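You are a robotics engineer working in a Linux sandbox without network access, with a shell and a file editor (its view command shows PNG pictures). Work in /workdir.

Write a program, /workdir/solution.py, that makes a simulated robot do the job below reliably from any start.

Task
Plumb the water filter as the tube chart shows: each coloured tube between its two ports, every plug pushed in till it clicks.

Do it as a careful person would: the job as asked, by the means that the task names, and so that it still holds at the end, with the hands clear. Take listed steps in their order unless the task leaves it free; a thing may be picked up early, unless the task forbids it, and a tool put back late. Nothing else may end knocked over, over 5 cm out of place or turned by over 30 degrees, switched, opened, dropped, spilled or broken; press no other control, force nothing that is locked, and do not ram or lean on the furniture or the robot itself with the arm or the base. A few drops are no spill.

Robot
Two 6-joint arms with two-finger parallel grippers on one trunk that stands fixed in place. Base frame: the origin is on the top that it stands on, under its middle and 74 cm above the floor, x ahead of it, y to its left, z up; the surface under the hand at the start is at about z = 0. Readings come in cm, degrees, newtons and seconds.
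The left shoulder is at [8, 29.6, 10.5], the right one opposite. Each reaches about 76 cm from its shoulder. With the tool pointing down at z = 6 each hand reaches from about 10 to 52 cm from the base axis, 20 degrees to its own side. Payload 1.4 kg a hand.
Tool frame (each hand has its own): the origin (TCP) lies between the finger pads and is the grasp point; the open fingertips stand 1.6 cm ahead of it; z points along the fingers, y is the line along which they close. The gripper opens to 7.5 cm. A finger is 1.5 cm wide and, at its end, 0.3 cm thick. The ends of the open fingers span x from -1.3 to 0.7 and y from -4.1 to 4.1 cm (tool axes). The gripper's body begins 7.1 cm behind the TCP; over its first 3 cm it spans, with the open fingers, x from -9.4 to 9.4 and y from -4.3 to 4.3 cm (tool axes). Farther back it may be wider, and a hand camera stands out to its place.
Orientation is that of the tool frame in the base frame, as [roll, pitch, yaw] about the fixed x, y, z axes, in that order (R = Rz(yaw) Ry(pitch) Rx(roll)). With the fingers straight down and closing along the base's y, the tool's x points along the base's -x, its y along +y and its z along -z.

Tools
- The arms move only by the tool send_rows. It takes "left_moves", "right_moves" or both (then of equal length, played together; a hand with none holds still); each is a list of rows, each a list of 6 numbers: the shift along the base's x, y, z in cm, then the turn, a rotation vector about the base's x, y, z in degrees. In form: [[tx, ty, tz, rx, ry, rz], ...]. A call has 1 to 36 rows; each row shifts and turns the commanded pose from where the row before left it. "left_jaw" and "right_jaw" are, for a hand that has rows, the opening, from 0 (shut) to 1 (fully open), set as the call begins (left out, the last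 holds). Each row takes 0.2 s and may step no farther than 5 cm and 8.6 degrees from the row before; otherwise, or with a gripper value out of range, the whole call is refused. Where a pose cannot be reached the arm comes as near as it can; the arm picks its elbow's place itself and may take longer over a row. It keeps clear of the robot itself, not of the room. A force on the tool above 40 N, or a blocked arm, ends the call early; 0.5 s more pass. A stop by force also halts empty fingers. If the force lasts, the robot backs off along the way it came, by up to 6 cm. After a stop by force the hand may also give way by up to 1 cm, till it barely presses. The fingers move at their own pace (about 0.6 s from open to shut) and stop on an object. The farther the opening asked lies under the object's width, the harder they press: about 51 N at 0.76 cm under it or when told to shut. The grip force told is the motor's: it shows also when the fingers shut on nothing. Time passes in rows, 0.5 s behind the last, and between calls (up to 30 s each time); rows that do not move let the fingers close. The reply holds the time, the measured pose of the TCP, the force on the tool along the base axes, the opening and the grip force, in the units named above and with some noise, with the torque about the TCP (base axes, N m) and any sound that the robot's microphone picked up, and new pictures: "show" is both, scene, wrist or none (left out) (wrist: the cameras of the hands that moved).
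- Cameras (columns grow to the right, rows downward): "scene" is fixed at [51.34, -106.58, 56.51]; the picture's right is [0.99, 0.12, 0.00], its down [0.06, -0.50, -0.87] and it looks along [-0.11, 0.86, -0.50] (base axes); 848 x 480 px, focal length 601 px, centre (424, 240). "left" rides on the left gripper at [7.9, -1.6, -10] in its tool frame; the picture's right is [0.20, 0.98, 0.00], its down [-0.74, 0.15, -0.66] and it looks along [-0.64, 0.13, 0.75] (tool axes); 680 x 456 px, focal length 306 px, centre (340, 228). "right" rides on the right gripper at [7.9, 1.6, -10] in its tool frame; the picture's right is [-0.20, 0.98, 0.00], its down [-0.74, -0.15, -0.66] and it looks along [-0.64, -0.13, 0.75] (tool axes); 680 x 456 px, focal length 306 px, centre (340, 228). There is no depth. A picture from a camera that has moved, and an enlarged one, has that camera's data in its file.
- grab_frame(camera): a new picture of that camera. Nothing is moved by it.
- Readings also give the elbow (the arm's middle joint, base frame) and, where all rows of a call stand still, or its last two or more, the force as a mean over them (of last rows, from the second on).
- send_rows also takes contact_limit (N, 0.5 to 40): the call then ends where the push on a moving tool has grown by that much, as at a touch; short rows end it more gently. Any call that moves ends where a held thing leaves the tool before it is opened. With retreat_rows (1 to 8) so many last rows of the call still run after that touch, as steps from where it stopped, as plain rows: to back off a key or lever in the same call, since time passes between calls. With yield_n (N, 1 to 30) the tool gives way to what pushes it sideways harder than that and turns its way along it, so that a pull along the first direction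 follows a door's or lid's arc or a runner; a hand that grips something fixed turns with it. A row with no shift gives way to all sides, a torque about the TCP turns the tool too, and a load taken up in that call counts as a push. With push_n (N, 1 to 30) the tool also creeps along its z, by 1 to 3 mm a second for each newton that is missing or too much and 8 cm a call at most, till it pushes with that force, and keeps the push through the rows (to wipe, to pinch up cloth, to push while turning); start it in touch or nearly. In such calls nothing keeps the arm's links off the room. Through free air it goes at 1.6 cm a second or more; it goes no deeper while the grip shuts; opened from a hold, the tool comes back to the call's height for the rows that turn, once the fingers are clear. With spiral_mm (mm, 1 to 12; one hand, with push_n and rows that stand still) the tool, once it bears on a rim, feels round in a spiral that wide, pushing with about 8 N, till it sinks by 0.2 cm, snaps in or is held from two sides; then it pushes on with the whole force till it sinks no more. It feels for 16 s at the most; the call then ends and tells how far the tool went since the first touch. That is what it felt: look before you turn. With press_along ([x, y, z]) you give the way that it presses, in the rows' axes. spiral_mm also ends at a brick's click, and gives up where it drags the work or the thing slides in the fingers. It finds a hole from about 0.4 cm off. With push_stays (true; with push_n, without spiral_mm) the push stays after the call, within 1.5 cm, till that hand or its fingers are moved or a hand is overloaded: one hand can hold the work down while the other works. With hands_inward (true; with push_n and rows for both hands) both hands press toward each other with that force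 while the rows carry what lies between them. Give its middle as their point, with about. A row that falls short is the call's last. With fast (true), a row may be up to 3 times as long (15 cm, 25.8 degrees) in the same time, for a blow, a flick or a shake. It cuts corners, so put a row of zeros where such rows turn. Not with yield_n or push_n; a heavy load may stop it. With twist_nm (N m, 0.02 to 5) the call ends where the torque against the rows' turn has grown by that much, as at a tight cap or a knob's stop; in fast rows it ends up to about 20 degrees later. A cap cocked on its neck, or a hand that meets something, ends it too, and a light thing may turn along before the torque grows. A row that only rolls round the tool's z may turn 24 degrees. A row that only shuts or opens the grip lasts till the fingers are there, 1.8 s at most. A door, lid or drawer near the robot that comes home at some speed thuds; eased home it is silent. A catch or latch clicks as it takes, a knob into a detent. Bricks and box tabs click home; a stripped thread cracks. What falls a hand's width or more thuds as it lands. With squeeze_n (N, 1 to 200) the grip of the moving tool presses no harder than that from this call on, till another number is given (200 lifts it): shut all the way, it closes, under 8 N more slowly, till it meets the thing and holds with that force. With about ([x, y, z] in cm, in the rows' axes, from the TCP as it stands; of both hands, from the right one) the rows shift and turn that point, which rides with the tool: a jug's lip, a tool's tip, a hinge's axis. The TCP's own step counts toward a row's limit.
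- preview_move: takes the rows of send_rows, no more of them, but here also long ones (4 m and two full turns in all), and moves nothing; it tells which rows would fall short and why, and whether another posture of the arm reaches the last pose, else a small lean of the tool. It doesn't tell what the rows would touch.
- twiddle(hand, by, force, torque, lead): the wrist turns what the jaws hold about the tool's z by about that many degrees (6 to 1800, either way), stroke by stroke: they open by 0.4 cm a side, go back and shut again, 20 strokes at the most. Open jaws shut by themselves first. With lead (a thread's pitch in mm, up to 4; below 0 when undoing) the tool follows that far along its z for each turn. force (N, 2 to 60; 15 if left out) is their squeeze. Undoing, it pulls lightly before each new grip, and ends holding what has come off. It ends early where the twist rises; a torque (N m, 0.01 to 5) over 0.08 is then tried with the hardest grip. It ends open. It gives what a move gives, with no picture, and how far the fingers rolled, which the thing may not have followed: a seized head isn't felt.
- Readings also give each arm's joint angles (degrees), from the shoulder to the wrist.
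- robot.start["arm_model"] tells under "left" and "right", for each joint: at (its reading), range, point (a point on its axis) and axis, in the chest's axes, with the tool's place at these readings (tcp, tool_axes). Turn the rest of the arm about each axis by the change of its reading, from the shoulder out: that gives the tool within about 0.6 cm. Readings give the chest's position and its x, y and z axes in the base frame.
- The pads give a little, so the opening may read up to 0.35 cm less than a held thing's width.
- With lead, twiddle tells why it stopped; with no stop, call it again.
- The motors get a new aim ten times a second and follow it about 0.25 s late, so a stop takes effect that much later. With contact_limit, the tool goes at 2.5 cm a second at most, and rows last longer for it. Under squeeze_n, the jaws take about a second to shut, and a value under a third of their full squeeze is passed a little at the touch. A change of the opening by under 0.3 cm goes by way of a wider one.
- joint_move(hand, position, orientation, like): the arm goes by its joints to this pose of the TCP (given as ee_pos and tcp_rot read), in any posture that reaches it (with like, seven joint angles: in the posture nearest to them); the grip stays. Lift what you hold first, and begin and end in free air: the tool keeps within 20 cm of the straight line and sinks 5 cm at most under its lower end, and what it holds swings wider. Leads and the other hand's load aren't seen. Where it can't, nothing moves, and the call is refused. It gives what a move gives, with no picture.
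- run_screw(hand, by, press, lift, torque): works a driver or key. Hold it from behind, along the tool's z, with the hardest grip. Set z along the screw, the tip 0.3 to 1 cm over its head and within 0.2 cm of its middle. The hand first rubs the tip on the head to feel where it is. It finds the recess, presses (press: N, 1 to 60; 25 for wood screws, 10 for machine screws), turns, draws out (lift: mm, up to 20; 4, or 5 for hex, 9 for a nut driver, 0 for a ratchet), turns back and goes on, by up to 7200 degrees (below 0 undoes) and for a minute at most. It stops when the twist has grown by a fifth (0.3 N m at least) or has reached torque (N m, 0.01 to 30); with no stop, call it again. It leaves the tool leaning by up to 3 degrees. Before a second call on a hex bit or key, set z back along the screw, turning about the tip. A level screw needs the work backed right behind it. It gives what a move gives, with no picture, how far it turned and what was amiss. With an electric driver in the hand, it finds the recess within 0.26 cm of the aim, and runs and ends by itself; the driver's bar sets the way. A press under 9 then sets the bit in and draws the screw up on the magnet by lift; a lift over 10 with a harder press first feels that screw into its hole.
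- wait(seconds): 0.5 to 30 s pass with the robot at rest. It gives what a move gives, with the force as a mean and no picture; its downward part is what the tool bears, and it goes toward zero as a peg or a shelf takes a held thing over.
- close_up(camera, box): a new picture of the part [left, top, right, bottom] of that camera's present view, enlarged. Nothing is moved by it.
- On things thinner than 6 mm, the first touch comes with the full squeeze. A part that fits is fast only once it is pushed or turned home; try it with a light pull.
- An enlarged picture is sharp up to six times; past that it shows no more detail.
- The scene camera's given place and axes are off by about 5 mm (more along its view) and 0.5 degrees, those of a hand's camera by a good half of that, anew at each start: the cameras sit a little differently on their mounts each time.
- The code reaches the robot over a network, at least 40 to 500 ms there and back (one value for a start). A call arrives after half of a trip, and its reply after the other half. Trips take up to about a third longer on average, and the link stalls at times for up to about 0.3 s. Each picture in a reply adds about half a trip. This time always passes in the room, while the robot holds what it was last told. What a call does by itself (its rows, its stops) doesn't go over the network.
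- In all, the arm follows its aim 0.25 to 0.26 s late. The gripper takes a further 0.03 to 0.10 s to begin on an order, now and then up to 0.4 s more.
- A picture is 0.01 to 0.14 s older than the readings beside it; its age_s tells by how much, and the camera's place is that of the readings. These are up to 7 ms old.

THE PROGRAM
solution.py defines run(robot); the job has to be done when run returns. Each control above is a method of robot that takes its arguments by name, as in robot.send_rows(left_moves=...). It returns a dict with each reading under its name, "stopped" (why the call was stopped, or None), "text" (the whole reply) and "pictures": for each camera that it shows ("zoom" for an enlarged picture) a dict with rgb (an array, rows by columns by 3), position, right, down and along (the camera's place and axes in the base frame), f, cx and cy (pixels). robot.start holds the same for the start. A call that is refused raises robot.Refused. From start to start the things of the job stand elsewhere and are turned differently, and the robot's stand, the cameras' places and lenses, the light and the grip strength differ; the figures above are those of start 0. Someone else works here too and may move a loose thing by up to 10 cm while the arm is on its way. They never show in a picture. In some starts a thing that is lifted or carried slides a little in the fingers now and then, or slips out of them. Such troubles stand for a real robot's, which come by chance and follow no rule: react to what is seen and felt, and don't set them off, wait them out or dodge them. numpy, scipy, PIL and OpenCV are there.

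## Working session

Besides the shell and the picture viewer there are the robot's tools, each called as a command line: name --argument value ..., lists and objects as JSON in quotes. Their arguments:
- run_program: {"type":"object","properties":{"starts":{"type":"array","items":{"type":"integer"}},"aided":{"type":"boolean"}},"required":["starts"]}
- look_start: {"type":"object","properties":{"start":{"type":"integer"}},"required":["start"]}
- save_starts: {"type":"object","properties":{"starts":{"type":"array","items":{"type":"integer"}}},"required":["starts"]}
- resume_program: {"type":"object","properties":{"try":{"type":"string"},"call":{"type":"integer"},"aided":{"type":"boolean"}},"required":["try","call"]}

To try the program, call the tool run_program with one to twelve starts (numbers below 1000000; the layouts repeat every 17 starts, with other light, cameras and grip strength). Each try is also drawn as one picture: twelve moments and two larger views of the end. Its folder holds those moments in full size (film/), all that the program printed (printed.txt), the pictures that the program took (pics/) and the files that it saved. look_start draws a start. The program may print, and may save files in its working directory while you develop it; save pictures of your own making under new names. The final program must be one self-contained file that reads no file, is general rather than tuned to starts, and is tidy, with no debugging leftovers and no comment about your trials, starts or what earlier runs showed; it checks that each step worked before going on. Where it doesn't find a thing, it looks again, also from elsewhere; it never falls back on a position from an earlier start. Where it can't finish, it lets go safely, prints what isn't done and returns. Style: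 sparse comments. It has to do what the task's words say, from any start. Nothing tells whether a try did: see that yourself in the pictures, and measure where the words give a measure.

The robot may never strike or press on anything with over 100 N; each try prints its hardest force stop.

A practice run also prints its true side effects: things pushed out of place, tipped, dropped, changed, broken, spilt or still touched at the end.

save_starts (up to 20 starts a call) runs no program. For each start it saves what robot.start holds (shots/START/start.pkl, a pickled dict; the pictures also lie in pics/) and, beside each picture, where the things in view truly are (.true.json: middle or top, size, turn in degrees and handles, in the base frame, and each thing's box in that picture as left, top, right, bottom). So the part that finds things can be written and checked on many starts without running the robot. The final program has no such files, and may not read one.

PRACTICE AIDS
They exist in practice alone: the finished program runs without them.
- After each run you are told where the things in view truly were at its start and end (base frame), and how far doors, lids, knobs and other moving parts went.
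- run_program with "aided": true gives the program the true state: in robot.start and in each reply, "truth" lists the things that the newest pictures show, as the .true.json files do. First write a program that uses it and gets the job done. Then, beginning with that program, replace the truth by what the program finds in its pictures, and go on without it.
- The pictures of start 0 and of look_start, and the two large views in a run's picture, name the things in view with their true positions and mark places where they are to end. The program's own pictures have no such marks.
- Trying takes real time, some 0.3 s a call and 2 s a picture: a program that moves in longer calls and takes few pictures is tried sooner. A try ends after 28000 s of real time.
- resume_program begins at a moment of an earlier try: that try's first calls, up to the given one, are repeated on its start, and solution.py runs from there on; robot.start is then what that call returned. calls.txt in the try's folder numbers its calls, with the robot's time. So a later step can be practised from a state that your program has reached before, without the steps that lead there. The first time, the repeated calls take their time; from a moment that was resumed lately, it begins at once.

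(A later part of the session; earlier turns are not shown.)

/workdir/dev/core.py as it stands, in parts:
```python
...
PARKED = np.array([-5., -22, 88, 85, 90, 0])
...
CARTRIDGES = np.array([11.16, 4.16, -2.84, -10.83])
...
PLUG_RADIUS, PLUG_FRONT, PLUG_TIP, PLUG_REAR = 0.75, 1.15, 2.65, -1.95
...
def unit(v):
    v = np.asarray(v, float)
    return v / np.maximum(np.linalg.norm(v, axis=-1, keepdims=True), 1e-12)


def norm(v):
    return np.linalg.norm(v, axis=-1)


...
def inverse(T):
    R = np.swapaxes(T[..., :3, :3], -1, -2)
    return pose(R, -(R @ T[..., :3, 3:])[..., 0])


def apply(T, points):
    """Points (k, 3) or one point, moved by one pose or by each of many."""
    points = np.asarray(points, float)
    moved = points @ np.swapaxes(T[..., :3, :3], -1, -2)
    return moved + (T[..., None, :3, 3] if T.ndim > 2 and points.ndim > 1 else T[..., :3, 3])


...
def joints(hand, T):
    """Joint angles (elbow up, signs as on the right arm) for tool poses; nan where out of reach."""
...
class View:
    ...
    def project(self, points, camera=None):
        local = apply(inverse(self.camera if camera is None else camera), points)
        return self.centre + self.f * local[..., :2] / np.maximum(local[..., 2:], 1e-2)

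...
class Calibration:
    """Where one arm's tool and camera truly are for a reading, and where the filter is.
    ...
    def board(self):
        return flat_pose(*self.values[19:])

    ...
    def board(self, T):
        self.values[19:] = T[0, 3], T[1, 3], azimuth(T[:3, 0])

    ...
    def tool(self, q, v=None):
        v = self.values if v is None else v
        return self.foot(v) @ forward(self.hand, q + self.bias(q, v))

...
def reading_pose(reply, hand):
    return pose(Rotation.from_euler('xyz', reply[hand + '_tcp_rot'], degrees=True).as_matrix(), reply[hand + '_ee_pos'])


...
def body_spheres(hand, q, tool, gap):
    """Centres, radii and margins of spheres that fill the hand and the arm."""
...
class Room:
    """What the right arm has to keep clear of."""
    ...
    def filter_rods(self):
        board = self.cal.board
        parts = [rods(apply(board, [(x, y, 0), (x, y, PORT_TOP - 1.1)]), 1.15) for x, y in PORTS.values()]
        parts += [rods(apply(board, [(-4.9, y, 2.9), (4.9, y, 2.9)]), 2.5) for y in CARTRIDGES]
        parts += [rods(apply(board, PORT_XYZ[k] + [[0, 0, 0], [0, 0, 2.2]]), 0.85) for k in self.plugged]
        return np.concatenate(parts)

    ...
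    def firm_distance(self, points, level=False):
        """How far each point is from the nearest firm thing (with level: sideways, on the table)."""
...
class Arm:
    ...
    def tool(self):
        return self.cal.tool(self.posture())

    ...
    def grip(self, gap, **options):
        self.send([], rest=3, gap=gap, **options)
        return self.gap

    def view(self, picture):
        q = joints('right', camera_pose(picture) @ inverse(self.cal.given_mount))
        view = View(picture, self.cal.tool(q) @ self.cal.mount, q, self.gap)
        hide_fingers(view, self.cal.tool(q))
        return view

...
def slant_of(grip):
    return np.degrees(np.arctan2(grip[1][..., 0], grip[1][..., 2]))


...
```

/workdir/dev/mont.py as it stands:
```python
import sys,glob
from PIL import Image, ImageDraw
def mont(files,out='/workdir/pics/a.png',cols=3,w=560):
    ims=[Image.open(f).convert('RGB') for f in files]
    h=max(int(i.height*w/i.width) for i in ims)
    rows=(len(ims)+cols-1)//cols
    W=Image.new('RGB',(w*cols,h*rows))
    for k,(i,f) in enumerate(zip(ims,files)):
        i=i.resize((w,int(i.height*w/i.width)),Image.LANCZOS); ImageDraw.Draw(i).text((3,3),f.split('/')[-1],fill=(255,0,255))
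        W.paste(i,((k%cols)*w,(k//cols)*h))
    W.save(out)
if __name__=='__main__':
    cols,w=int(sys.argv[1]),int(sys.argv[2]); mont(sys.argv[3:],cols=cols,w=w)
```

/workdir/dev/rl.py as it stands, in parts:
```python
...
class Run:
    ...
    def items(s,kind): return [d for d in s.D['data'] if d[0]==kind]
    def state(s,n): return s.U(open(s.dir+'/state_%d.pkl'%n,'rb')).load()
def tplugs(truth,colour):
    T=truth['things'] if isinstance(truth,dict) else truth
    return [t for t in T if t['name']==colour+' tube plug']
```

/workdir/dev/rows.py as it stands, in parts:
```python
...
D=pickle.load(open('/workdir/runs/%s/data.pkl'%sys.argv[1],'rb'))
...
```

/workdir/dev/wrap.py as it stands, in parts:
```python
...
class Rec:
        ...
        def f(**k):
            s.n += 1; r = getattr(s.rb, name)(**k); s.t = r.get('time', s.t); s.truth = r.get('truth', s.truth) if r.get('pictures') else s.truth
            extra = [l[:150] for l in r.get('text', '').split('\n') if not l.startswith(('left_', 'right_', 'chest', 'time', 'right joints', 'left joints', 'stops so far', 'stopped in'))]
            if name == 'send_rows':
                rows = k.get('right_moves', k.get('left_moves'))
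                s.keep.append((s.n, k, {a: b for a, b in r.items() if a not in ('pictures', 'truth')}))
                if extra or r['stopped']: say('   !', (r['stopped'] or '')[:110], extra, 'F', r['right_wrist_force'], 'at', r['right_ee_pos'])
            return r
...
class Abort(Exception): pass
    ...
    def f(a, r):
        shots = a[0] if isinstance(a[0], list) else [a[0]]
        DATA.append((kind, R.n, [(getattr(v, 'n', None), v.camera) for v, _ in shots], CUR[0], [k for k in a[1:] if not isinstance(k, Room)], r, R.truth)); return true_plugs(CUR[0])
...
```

```bash
cd /workdir/runs; cat > /workdir/dev/lg.sh <<'E'
#!/bin/bash
# lg.sh RUN from to : condensed log
awk -v a=${2:-0} -v b=${3:-9999} '$1>=a && $1<=b' /workdir/runs/$1*/log.txt | grep -vE 'follow_filter|< settle|> lift|< find_free|< find_raised|> find_free|pick_options|< push_home|< grip \([23]|lying_plugs' | uniq | sed -E 's/np.int64//g; s/np.float64//g; s/\[ +/[/g; s/ +/ /g; s/ = None//; s/err \[[^]]*\] ?//; s/ T \[[^]]*\]//; s/from \(\[.*\]\) \[/| [/; s/the force on the tool changed.*\[\]/limit/; s/\[[0-9.]+s\]//' | cut -c1-${W:-210}
E
for s in 5 6 9 0 13; do echo START $s; /workdir/dev/lg.sh 023_start$s 17 | grep -E ' x |!.*stopp|==|held_plug|second_grasp|anew|first_ports' | sed -E 's/cpu.*//; s/< held_plug = .* th/th/' | cut -c1-130; done
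```

```text
START 5
 18 69 < first_ports = {1:(2.62 0 10.00) -1:(2.92 11 0.00)} 
 30 111 == step red [] 
 39 128 x take the fingers missed its plug
 41 132 == step red [] 
 54 159 th -45.0 -> -45.2 [45.0, -21.5, 12.2] y84 t1 [40.8, -20.6, 10.3] y84 t10 
 63 177 == step red [(11)] 
 67 184 second_grasp (1.75 -45.00 50.00 10.00)
 75 201 th -44.9 -> -49.4 [45.5, -17.8, 6.9] y84 t1 [33.1, -13.3, 9.4] y107 t2 
 95 240 > take_anew ([30.25 -10.78 6.1 ] 10.00)
 104 256 == step orange [] 
 106 264 < first_ports = {1:(2.85 1 0.00) -1:(2.14 10 0.00)} 
 119 297 == step orange [] 
 135 332 == step orange [] 
 147 360 th -44.8 -> -51.1 [28.2, -20.1, 12.1] y-95 t1 [32.2, -20.1, 9.9] y-95 t11 
 156 378 == step orange [(1)] 
 162 391 second_grasp (1.85 -30.00 310.00 0.00)
 170 412 th -30.1 -> -34.7 [28.6, -16.3, 7.0] y-97 t2 [44.3, -27.2, 9.7] y-90 t15 
 205 481 x seat its plug did not find the hole
 209 490 == step orange [(1)] 
 213 496 second_grasp (1.90 -30.00 300.00 0.00)
 221 512 th -30.1 -> -31.4 [28.6, -16.3, 7.0] y-98 t2 [44.3, -27.3, 9.6] y-95 t2 
 229 529 == step yellow [] 
 231 534 < first_ports = {1:(2.46 2 350.00) -1:(1.38 9 350.00)} 
 243 565 == step yellow [] 
 256 592 th -44.7 -> -50.5 [31.1, -28.3, 9.7] y77 t11 [27.0, -27.6, 12.0] y77 t1 
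 270 621 > take_anew ([25.59 -23.63 6.1 ] 350.00)
 281 640 == step yellow [(2)] 
 285 649 second_grasp (1.79 -30.00 320.00 340.00)
 295 670 th -30.1 -> -32.8 [42.7, -34.6, 10.1] y76 t4 [27.8, -23.6, 7.0] y75 t2 
 303 687 == step green [] 
 305 697 < first_ports = {1:(2.43 3 320.00) -1:(1.90 8 330.00)} 
 319 732 == step green [] 
 333 770 th -44.3 -> -48.9 [24.1, -33.6, 11.7] y-133 t1 [27.5, -38.7, 9.2] y-135 t6 
 372 846 == step green [(3)] 
 378 859 second_grasp (1.17 -30.00 260.00 330.00)
 381 871 ! stopped in row 5 (right hand): limit F [0.8, 0.1, -0.1] at [28.27, -37.9, 8.14]
 381 871 x take_hanging the hand was stopped
 383 875 == step green [(3)] 
 387 883 second_grasp (1.49 -30.00 280.00 330.00)
 390 895 ! stopped in row 5 (right hand): limit F [-0.3, 0.3, 0.2] at [28.18, -37.35, 7.82]
 390 895 x take_hanging the hand was stopped
 396 910 == step green [(3)] 
START 6
 18 67 < first_ports = {1:(2.22 0 340.00) -1:(2.32 11 330.00)} 
 23 82 x lift a pose is out of reach
 25 85 == step red [] 
 38 112 == step red [] 
 52 147 == step red [] 
 63 167 th -44.8 -> -46.9 [39.9, -2.9, 12.4] y110 t2 [35.9, -4.1, 10.5] y110 t10 
 74 188 == step red [(11)] 
 78 195 second_grasp (2.10 -35.00 230.00 210.00)
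 87 219 th -34.9 -> -39.5 [38.7, 1.0, 6.9] y109 t1 [22.1, -3.9, 9.7] y121 t7 
 95 234 == step orange [] 
 97 237 < first_ports = {1:(2.75 1 320.00) -1:(1.48 1 210.00)} 
 112 274 == step orange [] 
 123 298 th -44.9 -> -46.0 [28.0, -15.4, 12.1] y-83 t1 [30.5, -15.0, 10.1] y-83 t16 
 134 318 == step orange [(1)] 
 138 326 second_grasp (1.07 -40.00 270.00 320.00)
 141 336 ! stopped in row 5 (right hand): limit F [-0.8, -0.6, 0.1] at [32.47, -15.19, 7.97]
 141 336 x take_hanging the hand was stopped
 143 340 == step orange [(1)] 
 149 355 second_grasp (1.54 -40.00 270.00 320.00)
 152 369 ! stopped in row 6 (right hand): limit F [-0.7, -0.1, -0.5] at [32.47, -15.23, 8.18]
 152 369 x take_hanging the hand was stopped
 158 378 == step orange [(1)] 
 162 386 second_grasp (0.85 -35.00 270.00 320.00)
 165 398 ! stopped in row 6 (right hand): limit F [-0.1, 0.0, -0.1] at [32.16, -14.49, 8.04]
 165 398 x take_hanging the hand was stopped
 167 401 == step orange [(1)] 
START 9
 18 66 < first_ports = {1:(2.54 0 330.00) -1:(2.78 11 340.00)} 
 32 100 == step red [] 
 47 128 == step red [] 
 58 151 th -44.3 -> -50.3 [35.7, -7.2, 12.1] y112 t7 [32.2, -9.5, 10.2] y115 t11 
 82 195 > take_anew ([32.56 -4.09 6.1 ] 340.00)
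 93 212 == step red [(11)] 
 97 218 second_grasp (1.88 -45.00 70.00 330.00)
 104 234 x sight_hole its port is not where it was
 104 234 x seat its port is not where it was
 112 248 == step red [(11)] 
 116 255 second_grasp (1.76 -45.00 60.00 330.00)
 125 269 th -44.7 -> -46.1 [33.1, -3.4, 7.0] y117 t2 [20.4, -11.8, 9.7] y132 t0 
 141 299 == step orange [] 
 143 303 < first_ports = {1:(2.44 1 320.00) -1:(1.80 10 330.00)} 
 154 336 == step orange [] 
 168 364 == step orange [] 
 179 387 th -44.9 -> -44.3 [23.1, -20.1, 12.1] y-81 t1 [26.7, -19.1, 10.0] y-81 t12 
 194 414 == step orange [(1)] 
 198 420 second_grasp (1.43 -40.00 280.00 320.00)
 201 431 ! stopped in row 5 (right hand): limit F [-1.5, 0.6, 1.3] at [26.45, -19.67, 8.0]
 201 431 x take_hanging the hand was stopped
 203 434 == step orange [(1)] 
 209 445 second_grasp (1.11 -35.00 270.00 320.00)
 212 455 ! stopped in row 5 (right hand): limit F [-1.9, 1.3, -0.1] at [26.68, -19.97, 7.92]
 212 455 x take_hanging the hand was stopped
 218 466 == step orange [(1)] 
 222 472 second_grasp (-2.08 -15.00 30.00 170.00)
 225 491 x take_hanging its plug is not where it was
 227 494 == step orange [(1)] 
START 0
 18 70 < first_ports = {1:(1.83 11 210.00) -1:(2.24 11 340.00)} 
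 29 101 == step red [] 
 44 134 == step red [] 
 59 167 th -44.7 -> -43.9 [29.6, -15.0, 11.9] y117 t2 [25.5, -16.4, 10.0] y116 t11 
 85 218 == step red [(11)] 
 89 225 second_grasp (1.60 -25.00 180.00 220.00)
 100 258 th -25.0 -> -29.7 [27.7, -11.3, 6.9] y114 t2 [10.8, -15.6, 9.7] y131 t4 
 108 274 == step orange [] 
 110 284 < first_ports = {1:(-0.58 10 180.00) -1:(0.07 10 330.00)} 
 123 320 == step orange [] 
 137 355 th -44.9 -> -47.5 [29.6, -20.7, 8.9] y-80 t12 [34.0, -20.2, 11.4] y-80 t3 
 181 438 ! stopped in row 1 (right hand): the force on the tool passed its limit at 40 N (the readings are from after the [] F [-0
 182 440 == step orange [(10)] 
 186 446 second_grasp (0.26 -15.00 350.00 10.00)
 194 462 th -14.9 -> -14.3 [18.2, -24.8, 9.8] y-81 t1 [32.6, -16.4, 6.9] y-79 t1 
 202 478 == step yellow [] 
 204 483 < first_ports = {-1:(-0.06 9 290.00)} 
 218 514 == step yellow [] 
 230 545 th -44.6 -> -42.8 [35.7, -25.4, 11.7] y58 t1 [32.3, -22.9, 9.4] y58 t11 
 261 606 == step yellow [(9)] 
 265 613 second_grasp (0.21 -15.00 0.00 0.00)
 268 626 ! stopped in row 4 (right hand): limit F [0.2, -2.3, 6.2] at [36.84, -20.72, 11.91]
 268 626 x take_hanging the hand was stopped
 270 629 == step yellow [(9)] 
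 276 644 second_grasp (-8.53 -35.00 350.00 310.00)
 277 649 x inspect there is no place to look from
START 13
 18 70 < first_ports = {1:(2.46 0 340.00) -1:(2.52 11 330.00)} 
 25 87 x lift a pose is out of reach
 27 91 == step red [] 
 36 107 x lift a pose is out of reach
 42 118 == step red [] 
 57 159 == step red [] 
 72 196 == step red [] 
 87 232 th -45.0 -> -43.0 [30.0, -6.0, 10.4] y115 t11 [26.6, -7.8, 12.1] y115 t1 
 96 251 == step red [(0)] 
 102 267 second_grasp (1.41 -30.00 270.00 330.00)
 112 293 th -30.1 -> -26.7 [38.8, -1.7, 10.0] y111 t2 [24.5, -3.7, 6.9] y115 t2 
 146 362 x seat its plug did not find the hole
 150 372 == step red [(0)] 
 156 387 second_grasp (1.70 -30.00 270.00 330.00)
 166 410 th -30.1 -> -27.4 [38.9, -1.7, 10.0] y112 t1 [24.5, -3.7, 6.9] y115 t2 
 195 467 == step orange [] 
 197 475 < first_ports = {1:(2.53 1 320.00) -1:(1.51 1 210.00)} 
 208 506 == step orange [] 
 219 527 th -44.9 -> -44.5 [27.1, -14.8, 12.2] y-84 t2 [30.8, -13.8, 10.0] y-83 t12 
 227 544 == step orange [(1)] 
 231 552 second_grasp (-7.98 -40.00 250.00 320.00)
 232 557 == step orange [(1)] 
```

```bash
cd /workdir/dev; cat rows.py; cat > near.py <<'E'
# near.py RUN call : which spheres are nearest to firm things after that call
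from rl import *
def world(R,n):
    ns=sorted(int(f.split('_')[-1][:-4]) for f in glob.glob(R.dir+'/state_*.pkl')); S=R.state(max(k for k in ns if k<=n))
    cal=Calibration.__new__(Calibration); vars(cal).update(S['cal']); room=Room(cal,PARKED); vars(room).update(S['room']); return cal,room,S
if __name__=='__main__':
  R=Run(sys.argv[1])
  for n in map(int,sys.argv[2:]):
    cal,room,S=world(R,n); k,r=[(k,r) for m,k,r in R.D['rows'] if m==n][0]
    q=joints('right',reading_pose(r,'right')); T=cal.tool(q); c,rad,mg=body_spheres('right',q,T,r['right_grip_width'])
    d=room.firm_distance(c)-rad; print(n,'tcp',T[:3,3],'board',apply(inverse(cal.board),T[:3,3]),'z',T[:3,2]@cal.board[:3,:3],'q',q); print(r['text'][:700]); print(np.array(k['right_moves']))
    for i in np.argsort(d)[:4]: print('  ',apply(inverse(T),c[i]),rad[i],'d %.2f'%d[i],'at board',apply(inverse(cal.board),c[i]))
E
python3 near.py 023_start6 141; python3 near.py 023_start2 339 | grep -E 'tcp|at board';python3 near.py 023_start5 381 | grep -E 'tcp|at board'; python3 near.py 023_start9 201 | grep -E 'tcp|at board'; ./lg.sh 023_start6 134 141
```

```text
import pickle,sys,numpy as np
np.set_printoptions(precision=2, suppress=True, linewidth=220)
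D=pickle.load(open('/workdir/runs/%s/data.pkl'%sys.argv[1],'rb'))
a,b=int(sys.argv[2]),int(sys.argv[3])
for n,k,r in D['rows']:
    if a<=n<=b:
        rows=np.array(k.get('right_moves',k.get('left_moves')))
        print(n,'%.0f'%r['time'],len(rows),'sum',rows.sum(0),{x:y for x,y in k.items() if 'moves' not in x},'\n     pos',r['right_ee_pos'],r['right_tcp_rot'],'F',r.get('right_mean force',r['right_wrist_force']),'T',r['right_torque'],'w',r['right_grip_width'])
141 tcp [ 33.93 -15.49   7.54] board [-8.01  5.13  7.54] z [ 0.46  0.48 -0.75] q [  0.59   9.19 123.22  55.31  47.    96.55]
time: 336.4
left_ee_pos: [25.78, 28.27, 27.21]
left_tcp_rot: [179.8, 29.1, 175.1]
left_wrist_force: [-0.2, -0.4, 0.2]
left_torque: [0.02, 0.01, 0.01]
left_grip_width: 7.5
left_finger_force: 0.0
left_joint angles: [5.3, -22.2, 0.0, 88.4, 84.7, 90.4, 0.3]
left_elbow: [-2.16, 30.79, 34.97]
right_ee_pos: [32.47, -15.19, 7.97]
right_tcp_rot: [-163.8, -41.0, 74.9]
right_wrist_force: [-0.8, -0.6, 0.1]
right_torque: [-0.04, 0.01, -0.01]
right_grip_width: 3.39
right_finger_force: 0.0
right_joint angles: [0.6, 9.2, 0.0, 123.3, 55.3, 47.0, 96.5]
right_elbow: [12.18, -29.76, 36.39]
right joints allow a turn about the tool's z of: [20.0, -230.0]
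chest position: [-0.01, -0.01, 10.51]
chest axes: [[1.0, 0.
[[ 0.03  0.89 -1.02  0.05  0.28 -0.04]
 [ 0.02  0.89 -1.02  0.05  0.32 -0.04]
 [ 0.02  0.89 -1.02  0.05  0.32 -0.04]
 [ 0.06  1.   -0.67 -0.17  0.05  0.06]
 [ 0.07  1.   -0.67 -0.17  0.04  0.06]
 [ 0.07  1.   -0.26 -0.17  0.03  0.06]
 [ 0.08  1.   -0.26 -0.17  0.03  0.06]
 [ 0.    0.    0.    0.    0.    0.  ]
 [ 0.    0.    0.    0.    0.    0.  ]]
   [-0.8   2.    0.45] 0.4 d 0.51 at board [-7.16  3.46  6.4 ]
   [-1.3   2.09 -0.7 ] 0.5 d 0.86 at board [-7.96  2.64  6.93]
   [0.15 1.95 1.25] 0.35 d 0.90 at board [-6.19  4.24  6.42]
   [0.35 1.99 0.4 ] 0.4 d 1.48 at board [-6.42  3.87  7.18]
339 tcp [ 37.55 -35.56   7.45] board [ 4.28 -9.21  7.45] z [ 0.22  0.59 -0.78] q [-34.39  20.78 106.62  62.35  54.42  58.14]
left_tcp_rot: [-179.9, 28.8, 175.1]
right_tcp_rot: [168.8, -35.2, 87.9]
   [-0.8  -2.02  0.45] 0.4 d 0.82 at board [ 2.4  -9.29  6.28]
   [-1.3  -2.11 -0.7 ] 0.5 d 0.98 at board [  2.04 -10.35   6.85]
   [-1.3   2.11 -0.7 ] 0.5 d 0.99 at board [  6.17 -10.97   7.56]
   [-1.1   2.31 -2.  ] 0.7 d 1.03 at board [  6.08 -11.61   8.72]
381 tcp [ 26.64 -36.28   7.59] board [-6.41 -7.91  7.59] z [ 0.32  0.45 -0.83] q [-52.54 -10.21 136.22  57.35  56.34  93.28]
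left_tcp_rot: [179.9, 29.1, 175.0]
right_tcp_rot: [-173.8, -33.3, 31.3]
   [-0.8   2.    0.45] 0.4 d 0.95 at board [-5.49 -9.58  6.5 ]
   [0.15 1.95 1.25] 0.35 d 1.20 at board [-4.62 -8.7   6.35]
   [-3.4  2.6 -3.7] 1.0 d 1.38 at board [ -8.18 -13.21   8.48]
   [-1.3  2.1 -0.7] 0.5 d 1.47 at board [ -6.13 -10.43   7.17]
201 tcp [ 25.68 -19.76   7.85] board [-8.08  5.74  7.85] z [ 0.43  0.46 -0.78] q [-10.13  -5.61 136.3   59.92  51.62  85.63]
left_tcp_rot: [179.9, 28.7, 175.0]
right_tcp_rot: [-169.9, -38.5, 77.0]
   [-0.8   2.    0.45] 0.4 d 0.59 at board [-7.25  4.04  6.73]
   [-1.3  2.1 -0.7] 0.5 d 0.88 at board [-8.03  3.23  7.31]
   [0.15 1.95 1.25] 0.35 d 1.25 at board [-6.29  4.82  6.7 ]
   [-2.1  2.3 -2. ] 0.7 d 1.63 at board [-9.01  2.16  7.8 ]
 134 318 == step orange [(1)] cpu 63 real 535
 134 318 > find_raised (orange [[33.61 -11.37 5.25]] 7)
 135 321 < travel ([-8.47 5.68 124.44 62.74 40.28 88.66]) 
 137 326 < travel ([27.61 -20.23 128.52 64.21 85.27 93.9 ]) 
 138 326 < raised_plugs = (([33.92 -11.47 4.99] [-0.14 0.01 -0.99] 0.69)) [27.3, -11.6, 6.9] y-82 t1 [31.9, -11.3, 4.7] y-83 t9 
 138 326 second_grasp (1.07 -40.00 270.00 320.00)
 138 326 > take_hanging (orange ([33.92 -11.47 4.99] [-0.14 0.01 -0.99] 0.69) -40.00 270.00)
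 139 333 < travel ([-6.75 7.58 116.87 69.92 48.49 85.8 ] 3.40) 
 140 333 confirm ([33.89 -11.48 4.98] [-0.14 0.01 -0.99] [0.7]) | [27.3, -11.6, 6.9] y-82 t1 [31.9, -11.3, 4.7] y-83 t9
 141 336 ! stopped in row 5 (right hand): limit F [-0.8, -0.6, 0.1] at [32.47, -15.19, 7.97]
 141 336 x take_hanging the hand was stopped
 141 336 > let_go (orange)
```

```bash
cd /workdir/dev; cat > ov.py <<'E'
# ov.py RUN scale n n : overlay the filter model
from near import *
from mont import mont
R=Run(sys.argv[1]); fs=[]; S=float(sys.argv[2])
for n in map(int,sys.argv[3:]):
    cal,room,_=world(R,n); v=R.view(n); im=cv2.resize(v.rgb[...,::-1],None,fx=S,fy=S,interpolation=cv2.INTER_CUBIC)
    B=np.concatenate([unit(np.random.default_rng(0).normal(size=(400,3)))])
    for row in room.filter_rods():
        P=np.r_[row[:3]+row[6]*B,row[3:6]+row[6]*B]
        if (apply(inverse(v.camera),P)[:,2]>2).all(): cv2.polylines(im,[cv2.convexHull(np.int32(v.project(P)*S))],True,(255,0,255),1)
    fs.append('/tmp/pv%d.png'%n); cv2.imwrite(fs[-1],im)
mont(fs,cols=1 if len(fs)==1 else 2,w=int(680*S))
E
python3 ov.py 023_start2 2 336
```

```text
(no output)
```

View /workdir/pics/a.png

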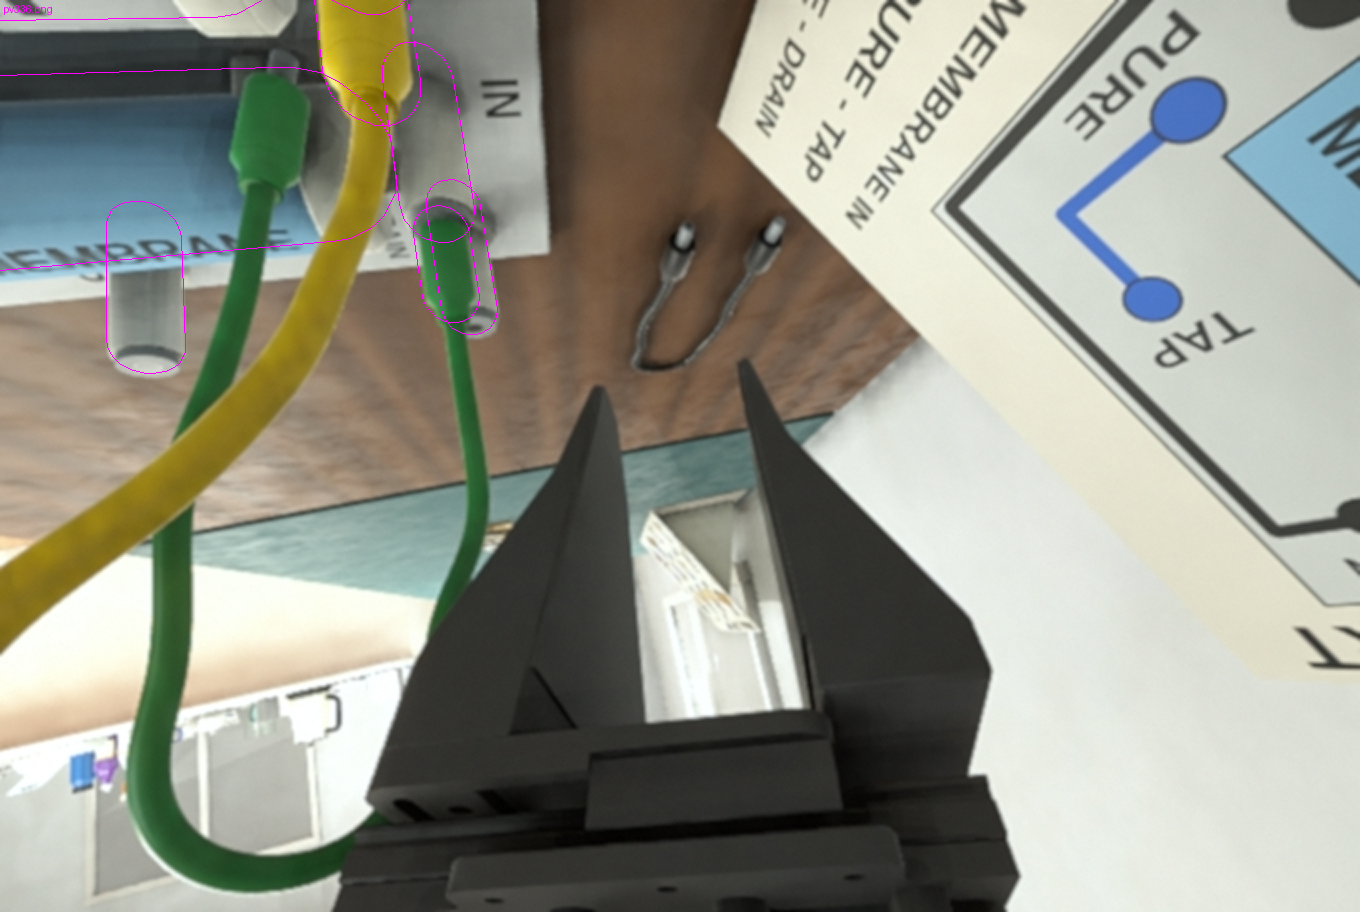

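```bash
cd /workdir/dev; cat > ov2.py <<'E'
# ov2.py RUN n n : rectified side/top views of the board with cylinders drawn
from near import *
from mont import mont
R=Run(sys.argv[1]); fs=[]
CY=eval(os.environ.get('CY','[(y,2.9,2.4,-6.4,6.4) for y in CARTRIDGES]'))
for n in map(int,sys.argv[2:]):
    cal,room,_=world(R,max(n,16)); v=R.view(n); v.camera=cal.tool(v.q)@cal.mount; S=4
    im=cv2.resize(v.rgb[...,::-1],None,fx=S,fy=S,interpolation=cv2.INTER_CUBIC); a=np.linspace(0,6.29,40); allp=[]
    for y,z,r,x0,x1 in CY:
        P=apply(cal.board,np.concatenate([np.c_[0*a+x,y+r*np.cos(a),z+r*np.sin(a)] for x in (x0,x1)])); u=v.project(P)*S; allp.append(u)
        cv2.polylines(im,[cv2.convexHull(np.int32(u))],True,(255,0,255),1)
    u=np.concatenate(allp); lo=np.maximum(u.min(0)-120,0).astype(int); hi=(u.max(0)+120).astype(int)
    fs.append('/tmp/pv%d.png'%n); cv2.imwrite(fs[-1],im[lo[1]:hi[1],lo[0]:hi[0]])
mont(fs,cols=2,w=760)
E
python3 -c "
from rl import *
print(list(Run('023_start2').vs))"; python3 ov2.py 023_start2 4 6 14 16
```

```text
[4, 6, 8, 10, 12, 14, 16, 18, 20, 33, 35, 42, 43, 54, 56, 58, 63, 64, 74, 76, 87, 89, 91, 100, 102, 115, 117, 124, 125, 143, 145, 147, 149, 154, 155, 197, 199, 201, 203, 208, 209, 219, 221, 233, 235, 241, 242, 265, 267, 269, 273, 274, 284, 286, 299, 301, 312, 314, 321, 322, 332, 334, 336, 338, 343, 345, 347, 352, 354]
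```

View /workdir/pics/a.png

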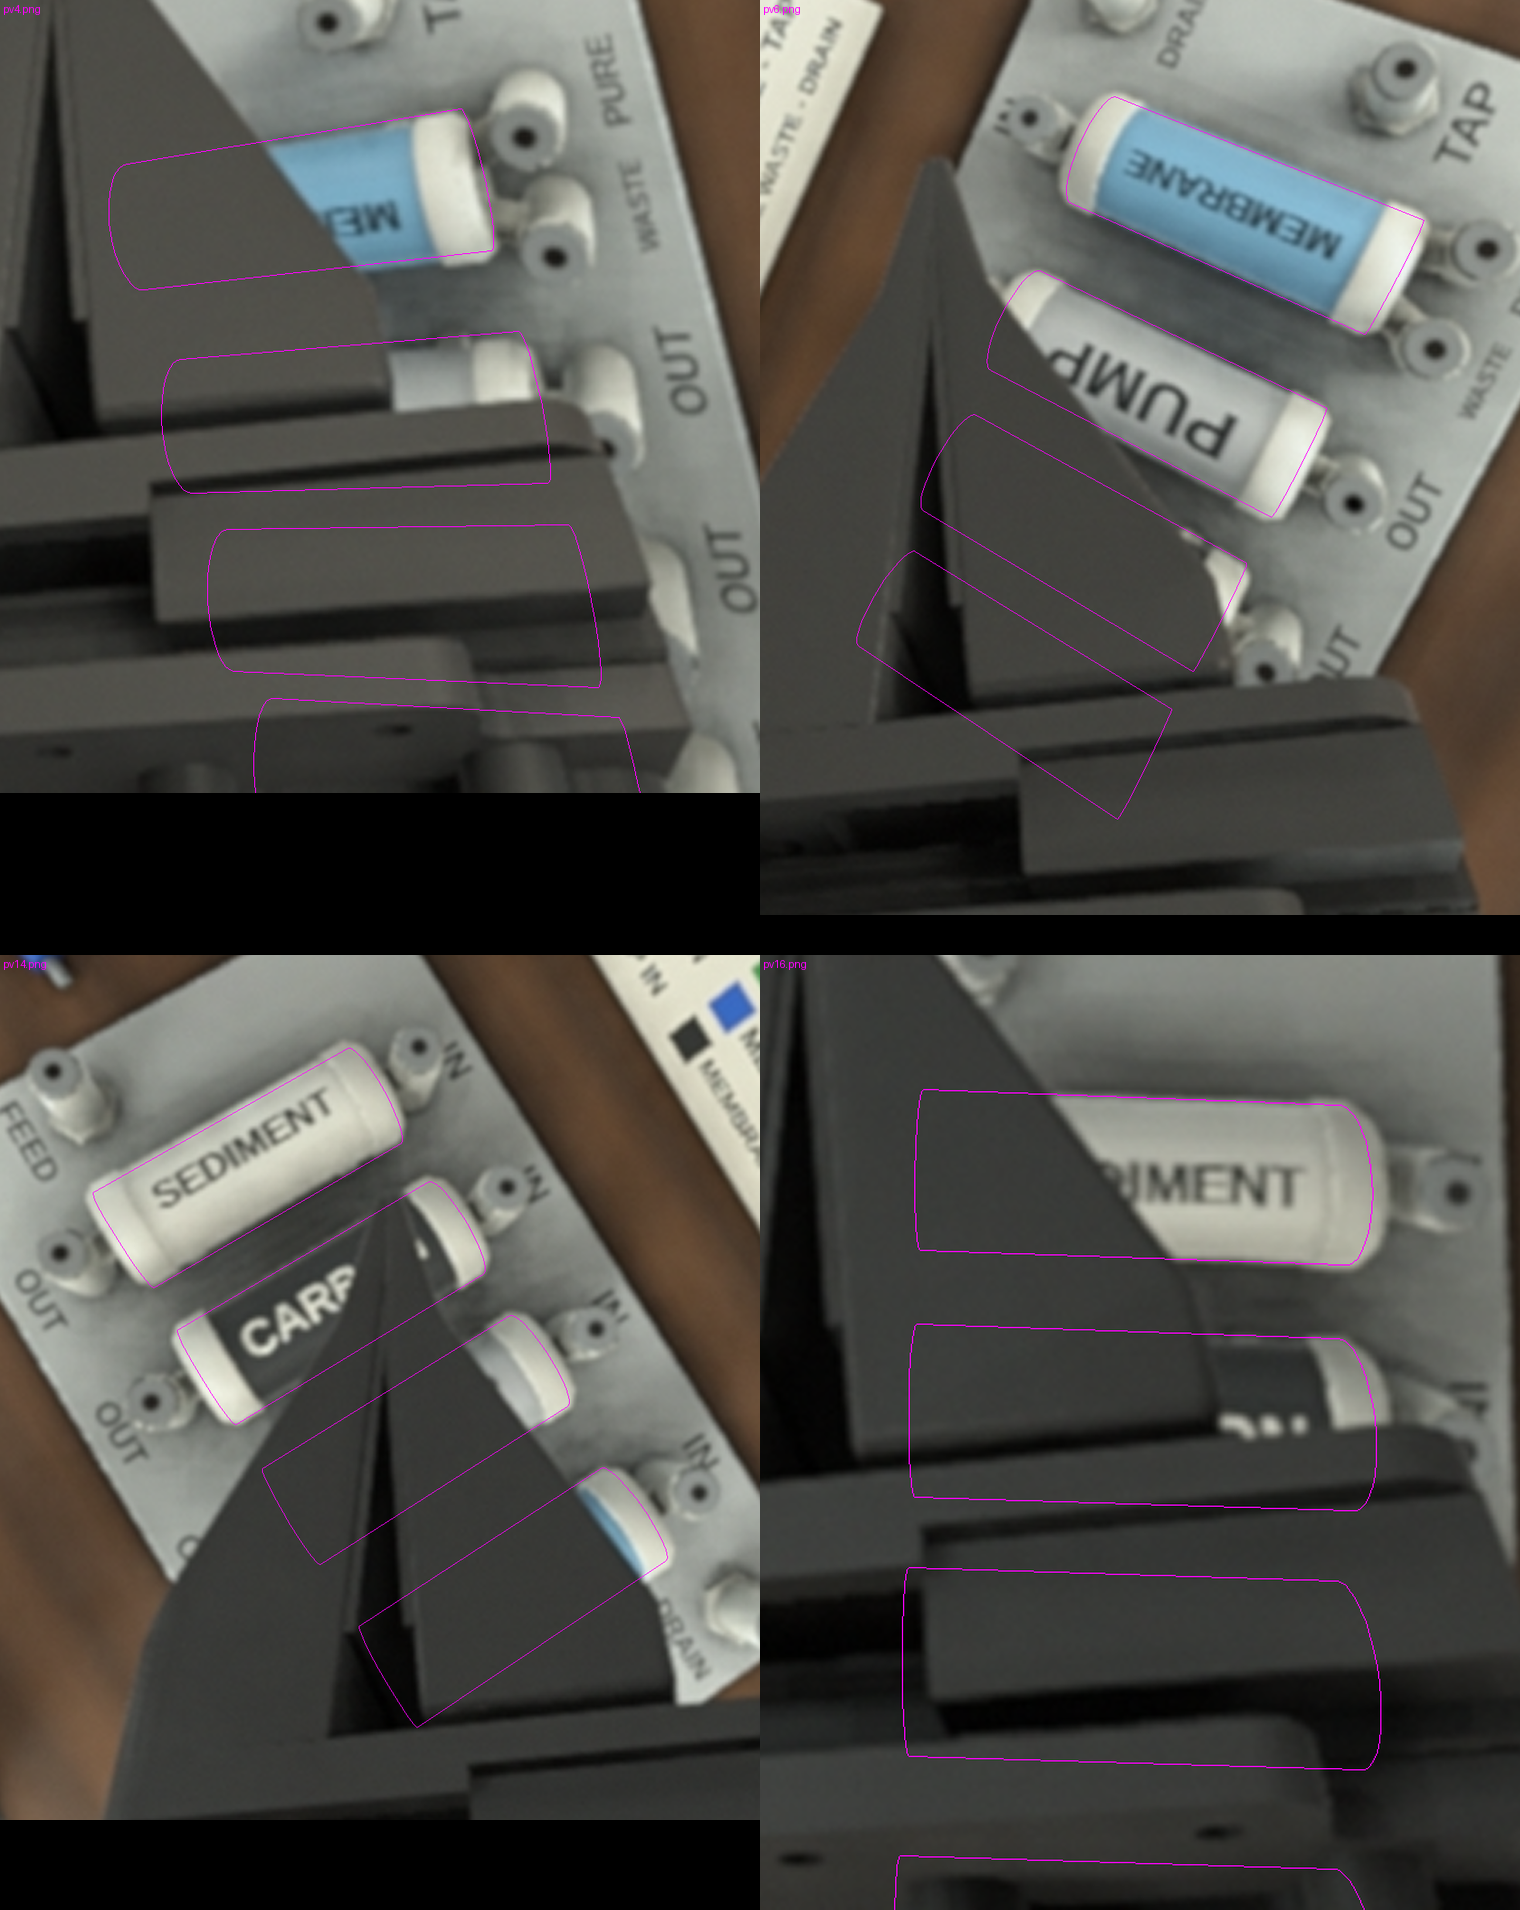

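```bash
cd /workdir/dev; sed -i 's/mont(fs,cols=2,w=760)/mont(fs,cols=3,w=500)/' ov2.py; CY='[(y,3.3,2.5,-6.5,6.5) for y in CARTRIDGES]' python3 ov2.py 023_start2 4 145 199 332 334 352
```

```text
(no output)
```

View /workdir/pics/a.png

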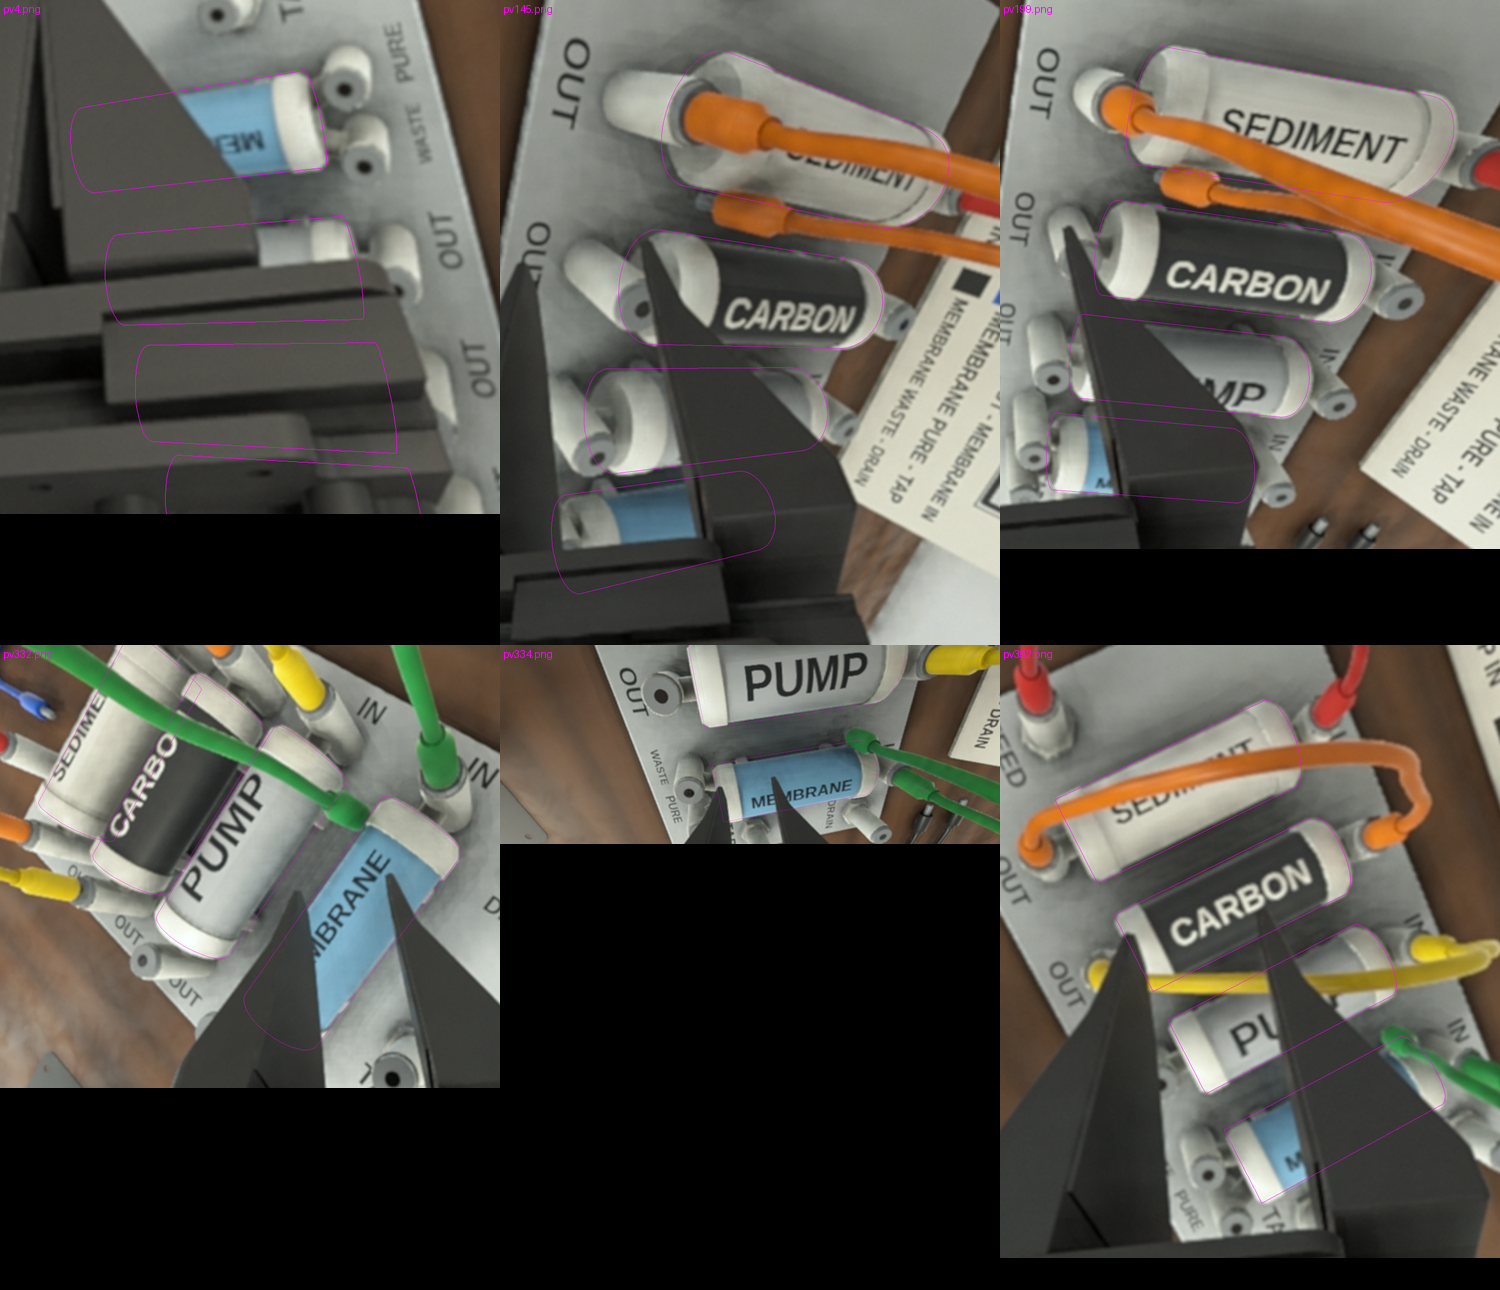

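```bash
cd /workdir/dev
cat > h5.py <<'E'
# in-hand samples with truth
from near import *
def samples(pat='023'):
    out=[]
    for d in sorted(sum((glob.glob('/workdir/runs/%s_*'%p) for p in pat.split(',')),[])):
        R=Run(os.path.basename(d))
        for _,n,vs,col,args,res,truth in R.items('held_plug'):
            v=R.view(vs[0][0],hide=False); tool,grip=args[0],args[1]
            tp=tplugs(truth,col); G=apply(tool,grip[0])
            t=min(tp,key=lambda t:norm(np.array(t['centre'])-G)) if tp else None
            out.append(dict(name=os.path.basename(d)[:3]+'_'+os.path.basename(d)[9:]+'_%d'%n,v=v,col=col,tool=tool,grip=grip,fit=res,truth=t,white=R.white,R=R,n=n))
    return out
def draw(s,grips,size=330,half=1.9):
    v=s['v']; c=v.project(apply(s['tool'],s['grip'][0]-.3*s['grip'][1])); k=size/2/(half*v.f/14)
    M=np.array([[k,0,size/2-k*c[0]],[0,k,size/2-k*c[1]]]); im=cv2.warpAffine(v.rgb[...,::-1].copy(),M,(size,size),flags=cv2.INTER_CUBIC)
    a=np.linspace(0,6.29,40)[:,None]
    for g,colr in grips:
        m,ax=apply(s['tool'],g[0]),s['tool'][:3,:3]@g[1]; u=unit(np.cross(ax,[1,.3,0])); w=np.cross(ax,u)
        for al,r in ((PLUG_REAR,.46),(-PLUG_FRONT,.75),(PLUG_FRONT,.75)):
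            p=v.project(m+al*ax+r*(np.cos(a)*u+np.sin(a)*w))*k+M[:,2]
            for x in p: cv2.circle(im,tuple(np.int32(x)),0,colr,-1)
    cv2.putText(im,'%s t%s th%.0f>%.0f'%(s['name'],s['truth'] and s['truth'].get('tilt'),slant_of(s['grip']),slant_of(grips[-1][0]) if grips else 0),(2,14),0,.45,(255,255,255))
    return im
def sheet(ims,cols=5):
    ims=ims+[0*ims[0]]*(-len(ims)%cols); cv2.imwrite('/workdir/pics/a.png',np.vstack([np.hstack(ims[i:i+cols]) for i in range(0,len(ims),cols)]))
if __name__=='__main__':
    S=samples(); print(len(S)); print(S[0]['truth'])
    pick=[s for s in S if s['name'] in '023_2_43 023_2_64 023_2_125 023_2_155 023_2_209 023_2_242 023_2_322 023_5_170 023_5_221 023_6_87 023_9_58 023_13_112'.split()]
    sheet([draw(s,[(s['fit'][0],(255,255,0))],390) for s in pick],4)
E
python3 h5.py
```

```text
31
{'name': 'red tube plug', 'centre': [29.6, -15.0, 11.9], 'size': [1.5, 1.4, 4.6], 'yaw': 117.0, 'tilt': 2, 'foot_top_z': [9.6, 14.3]}
```

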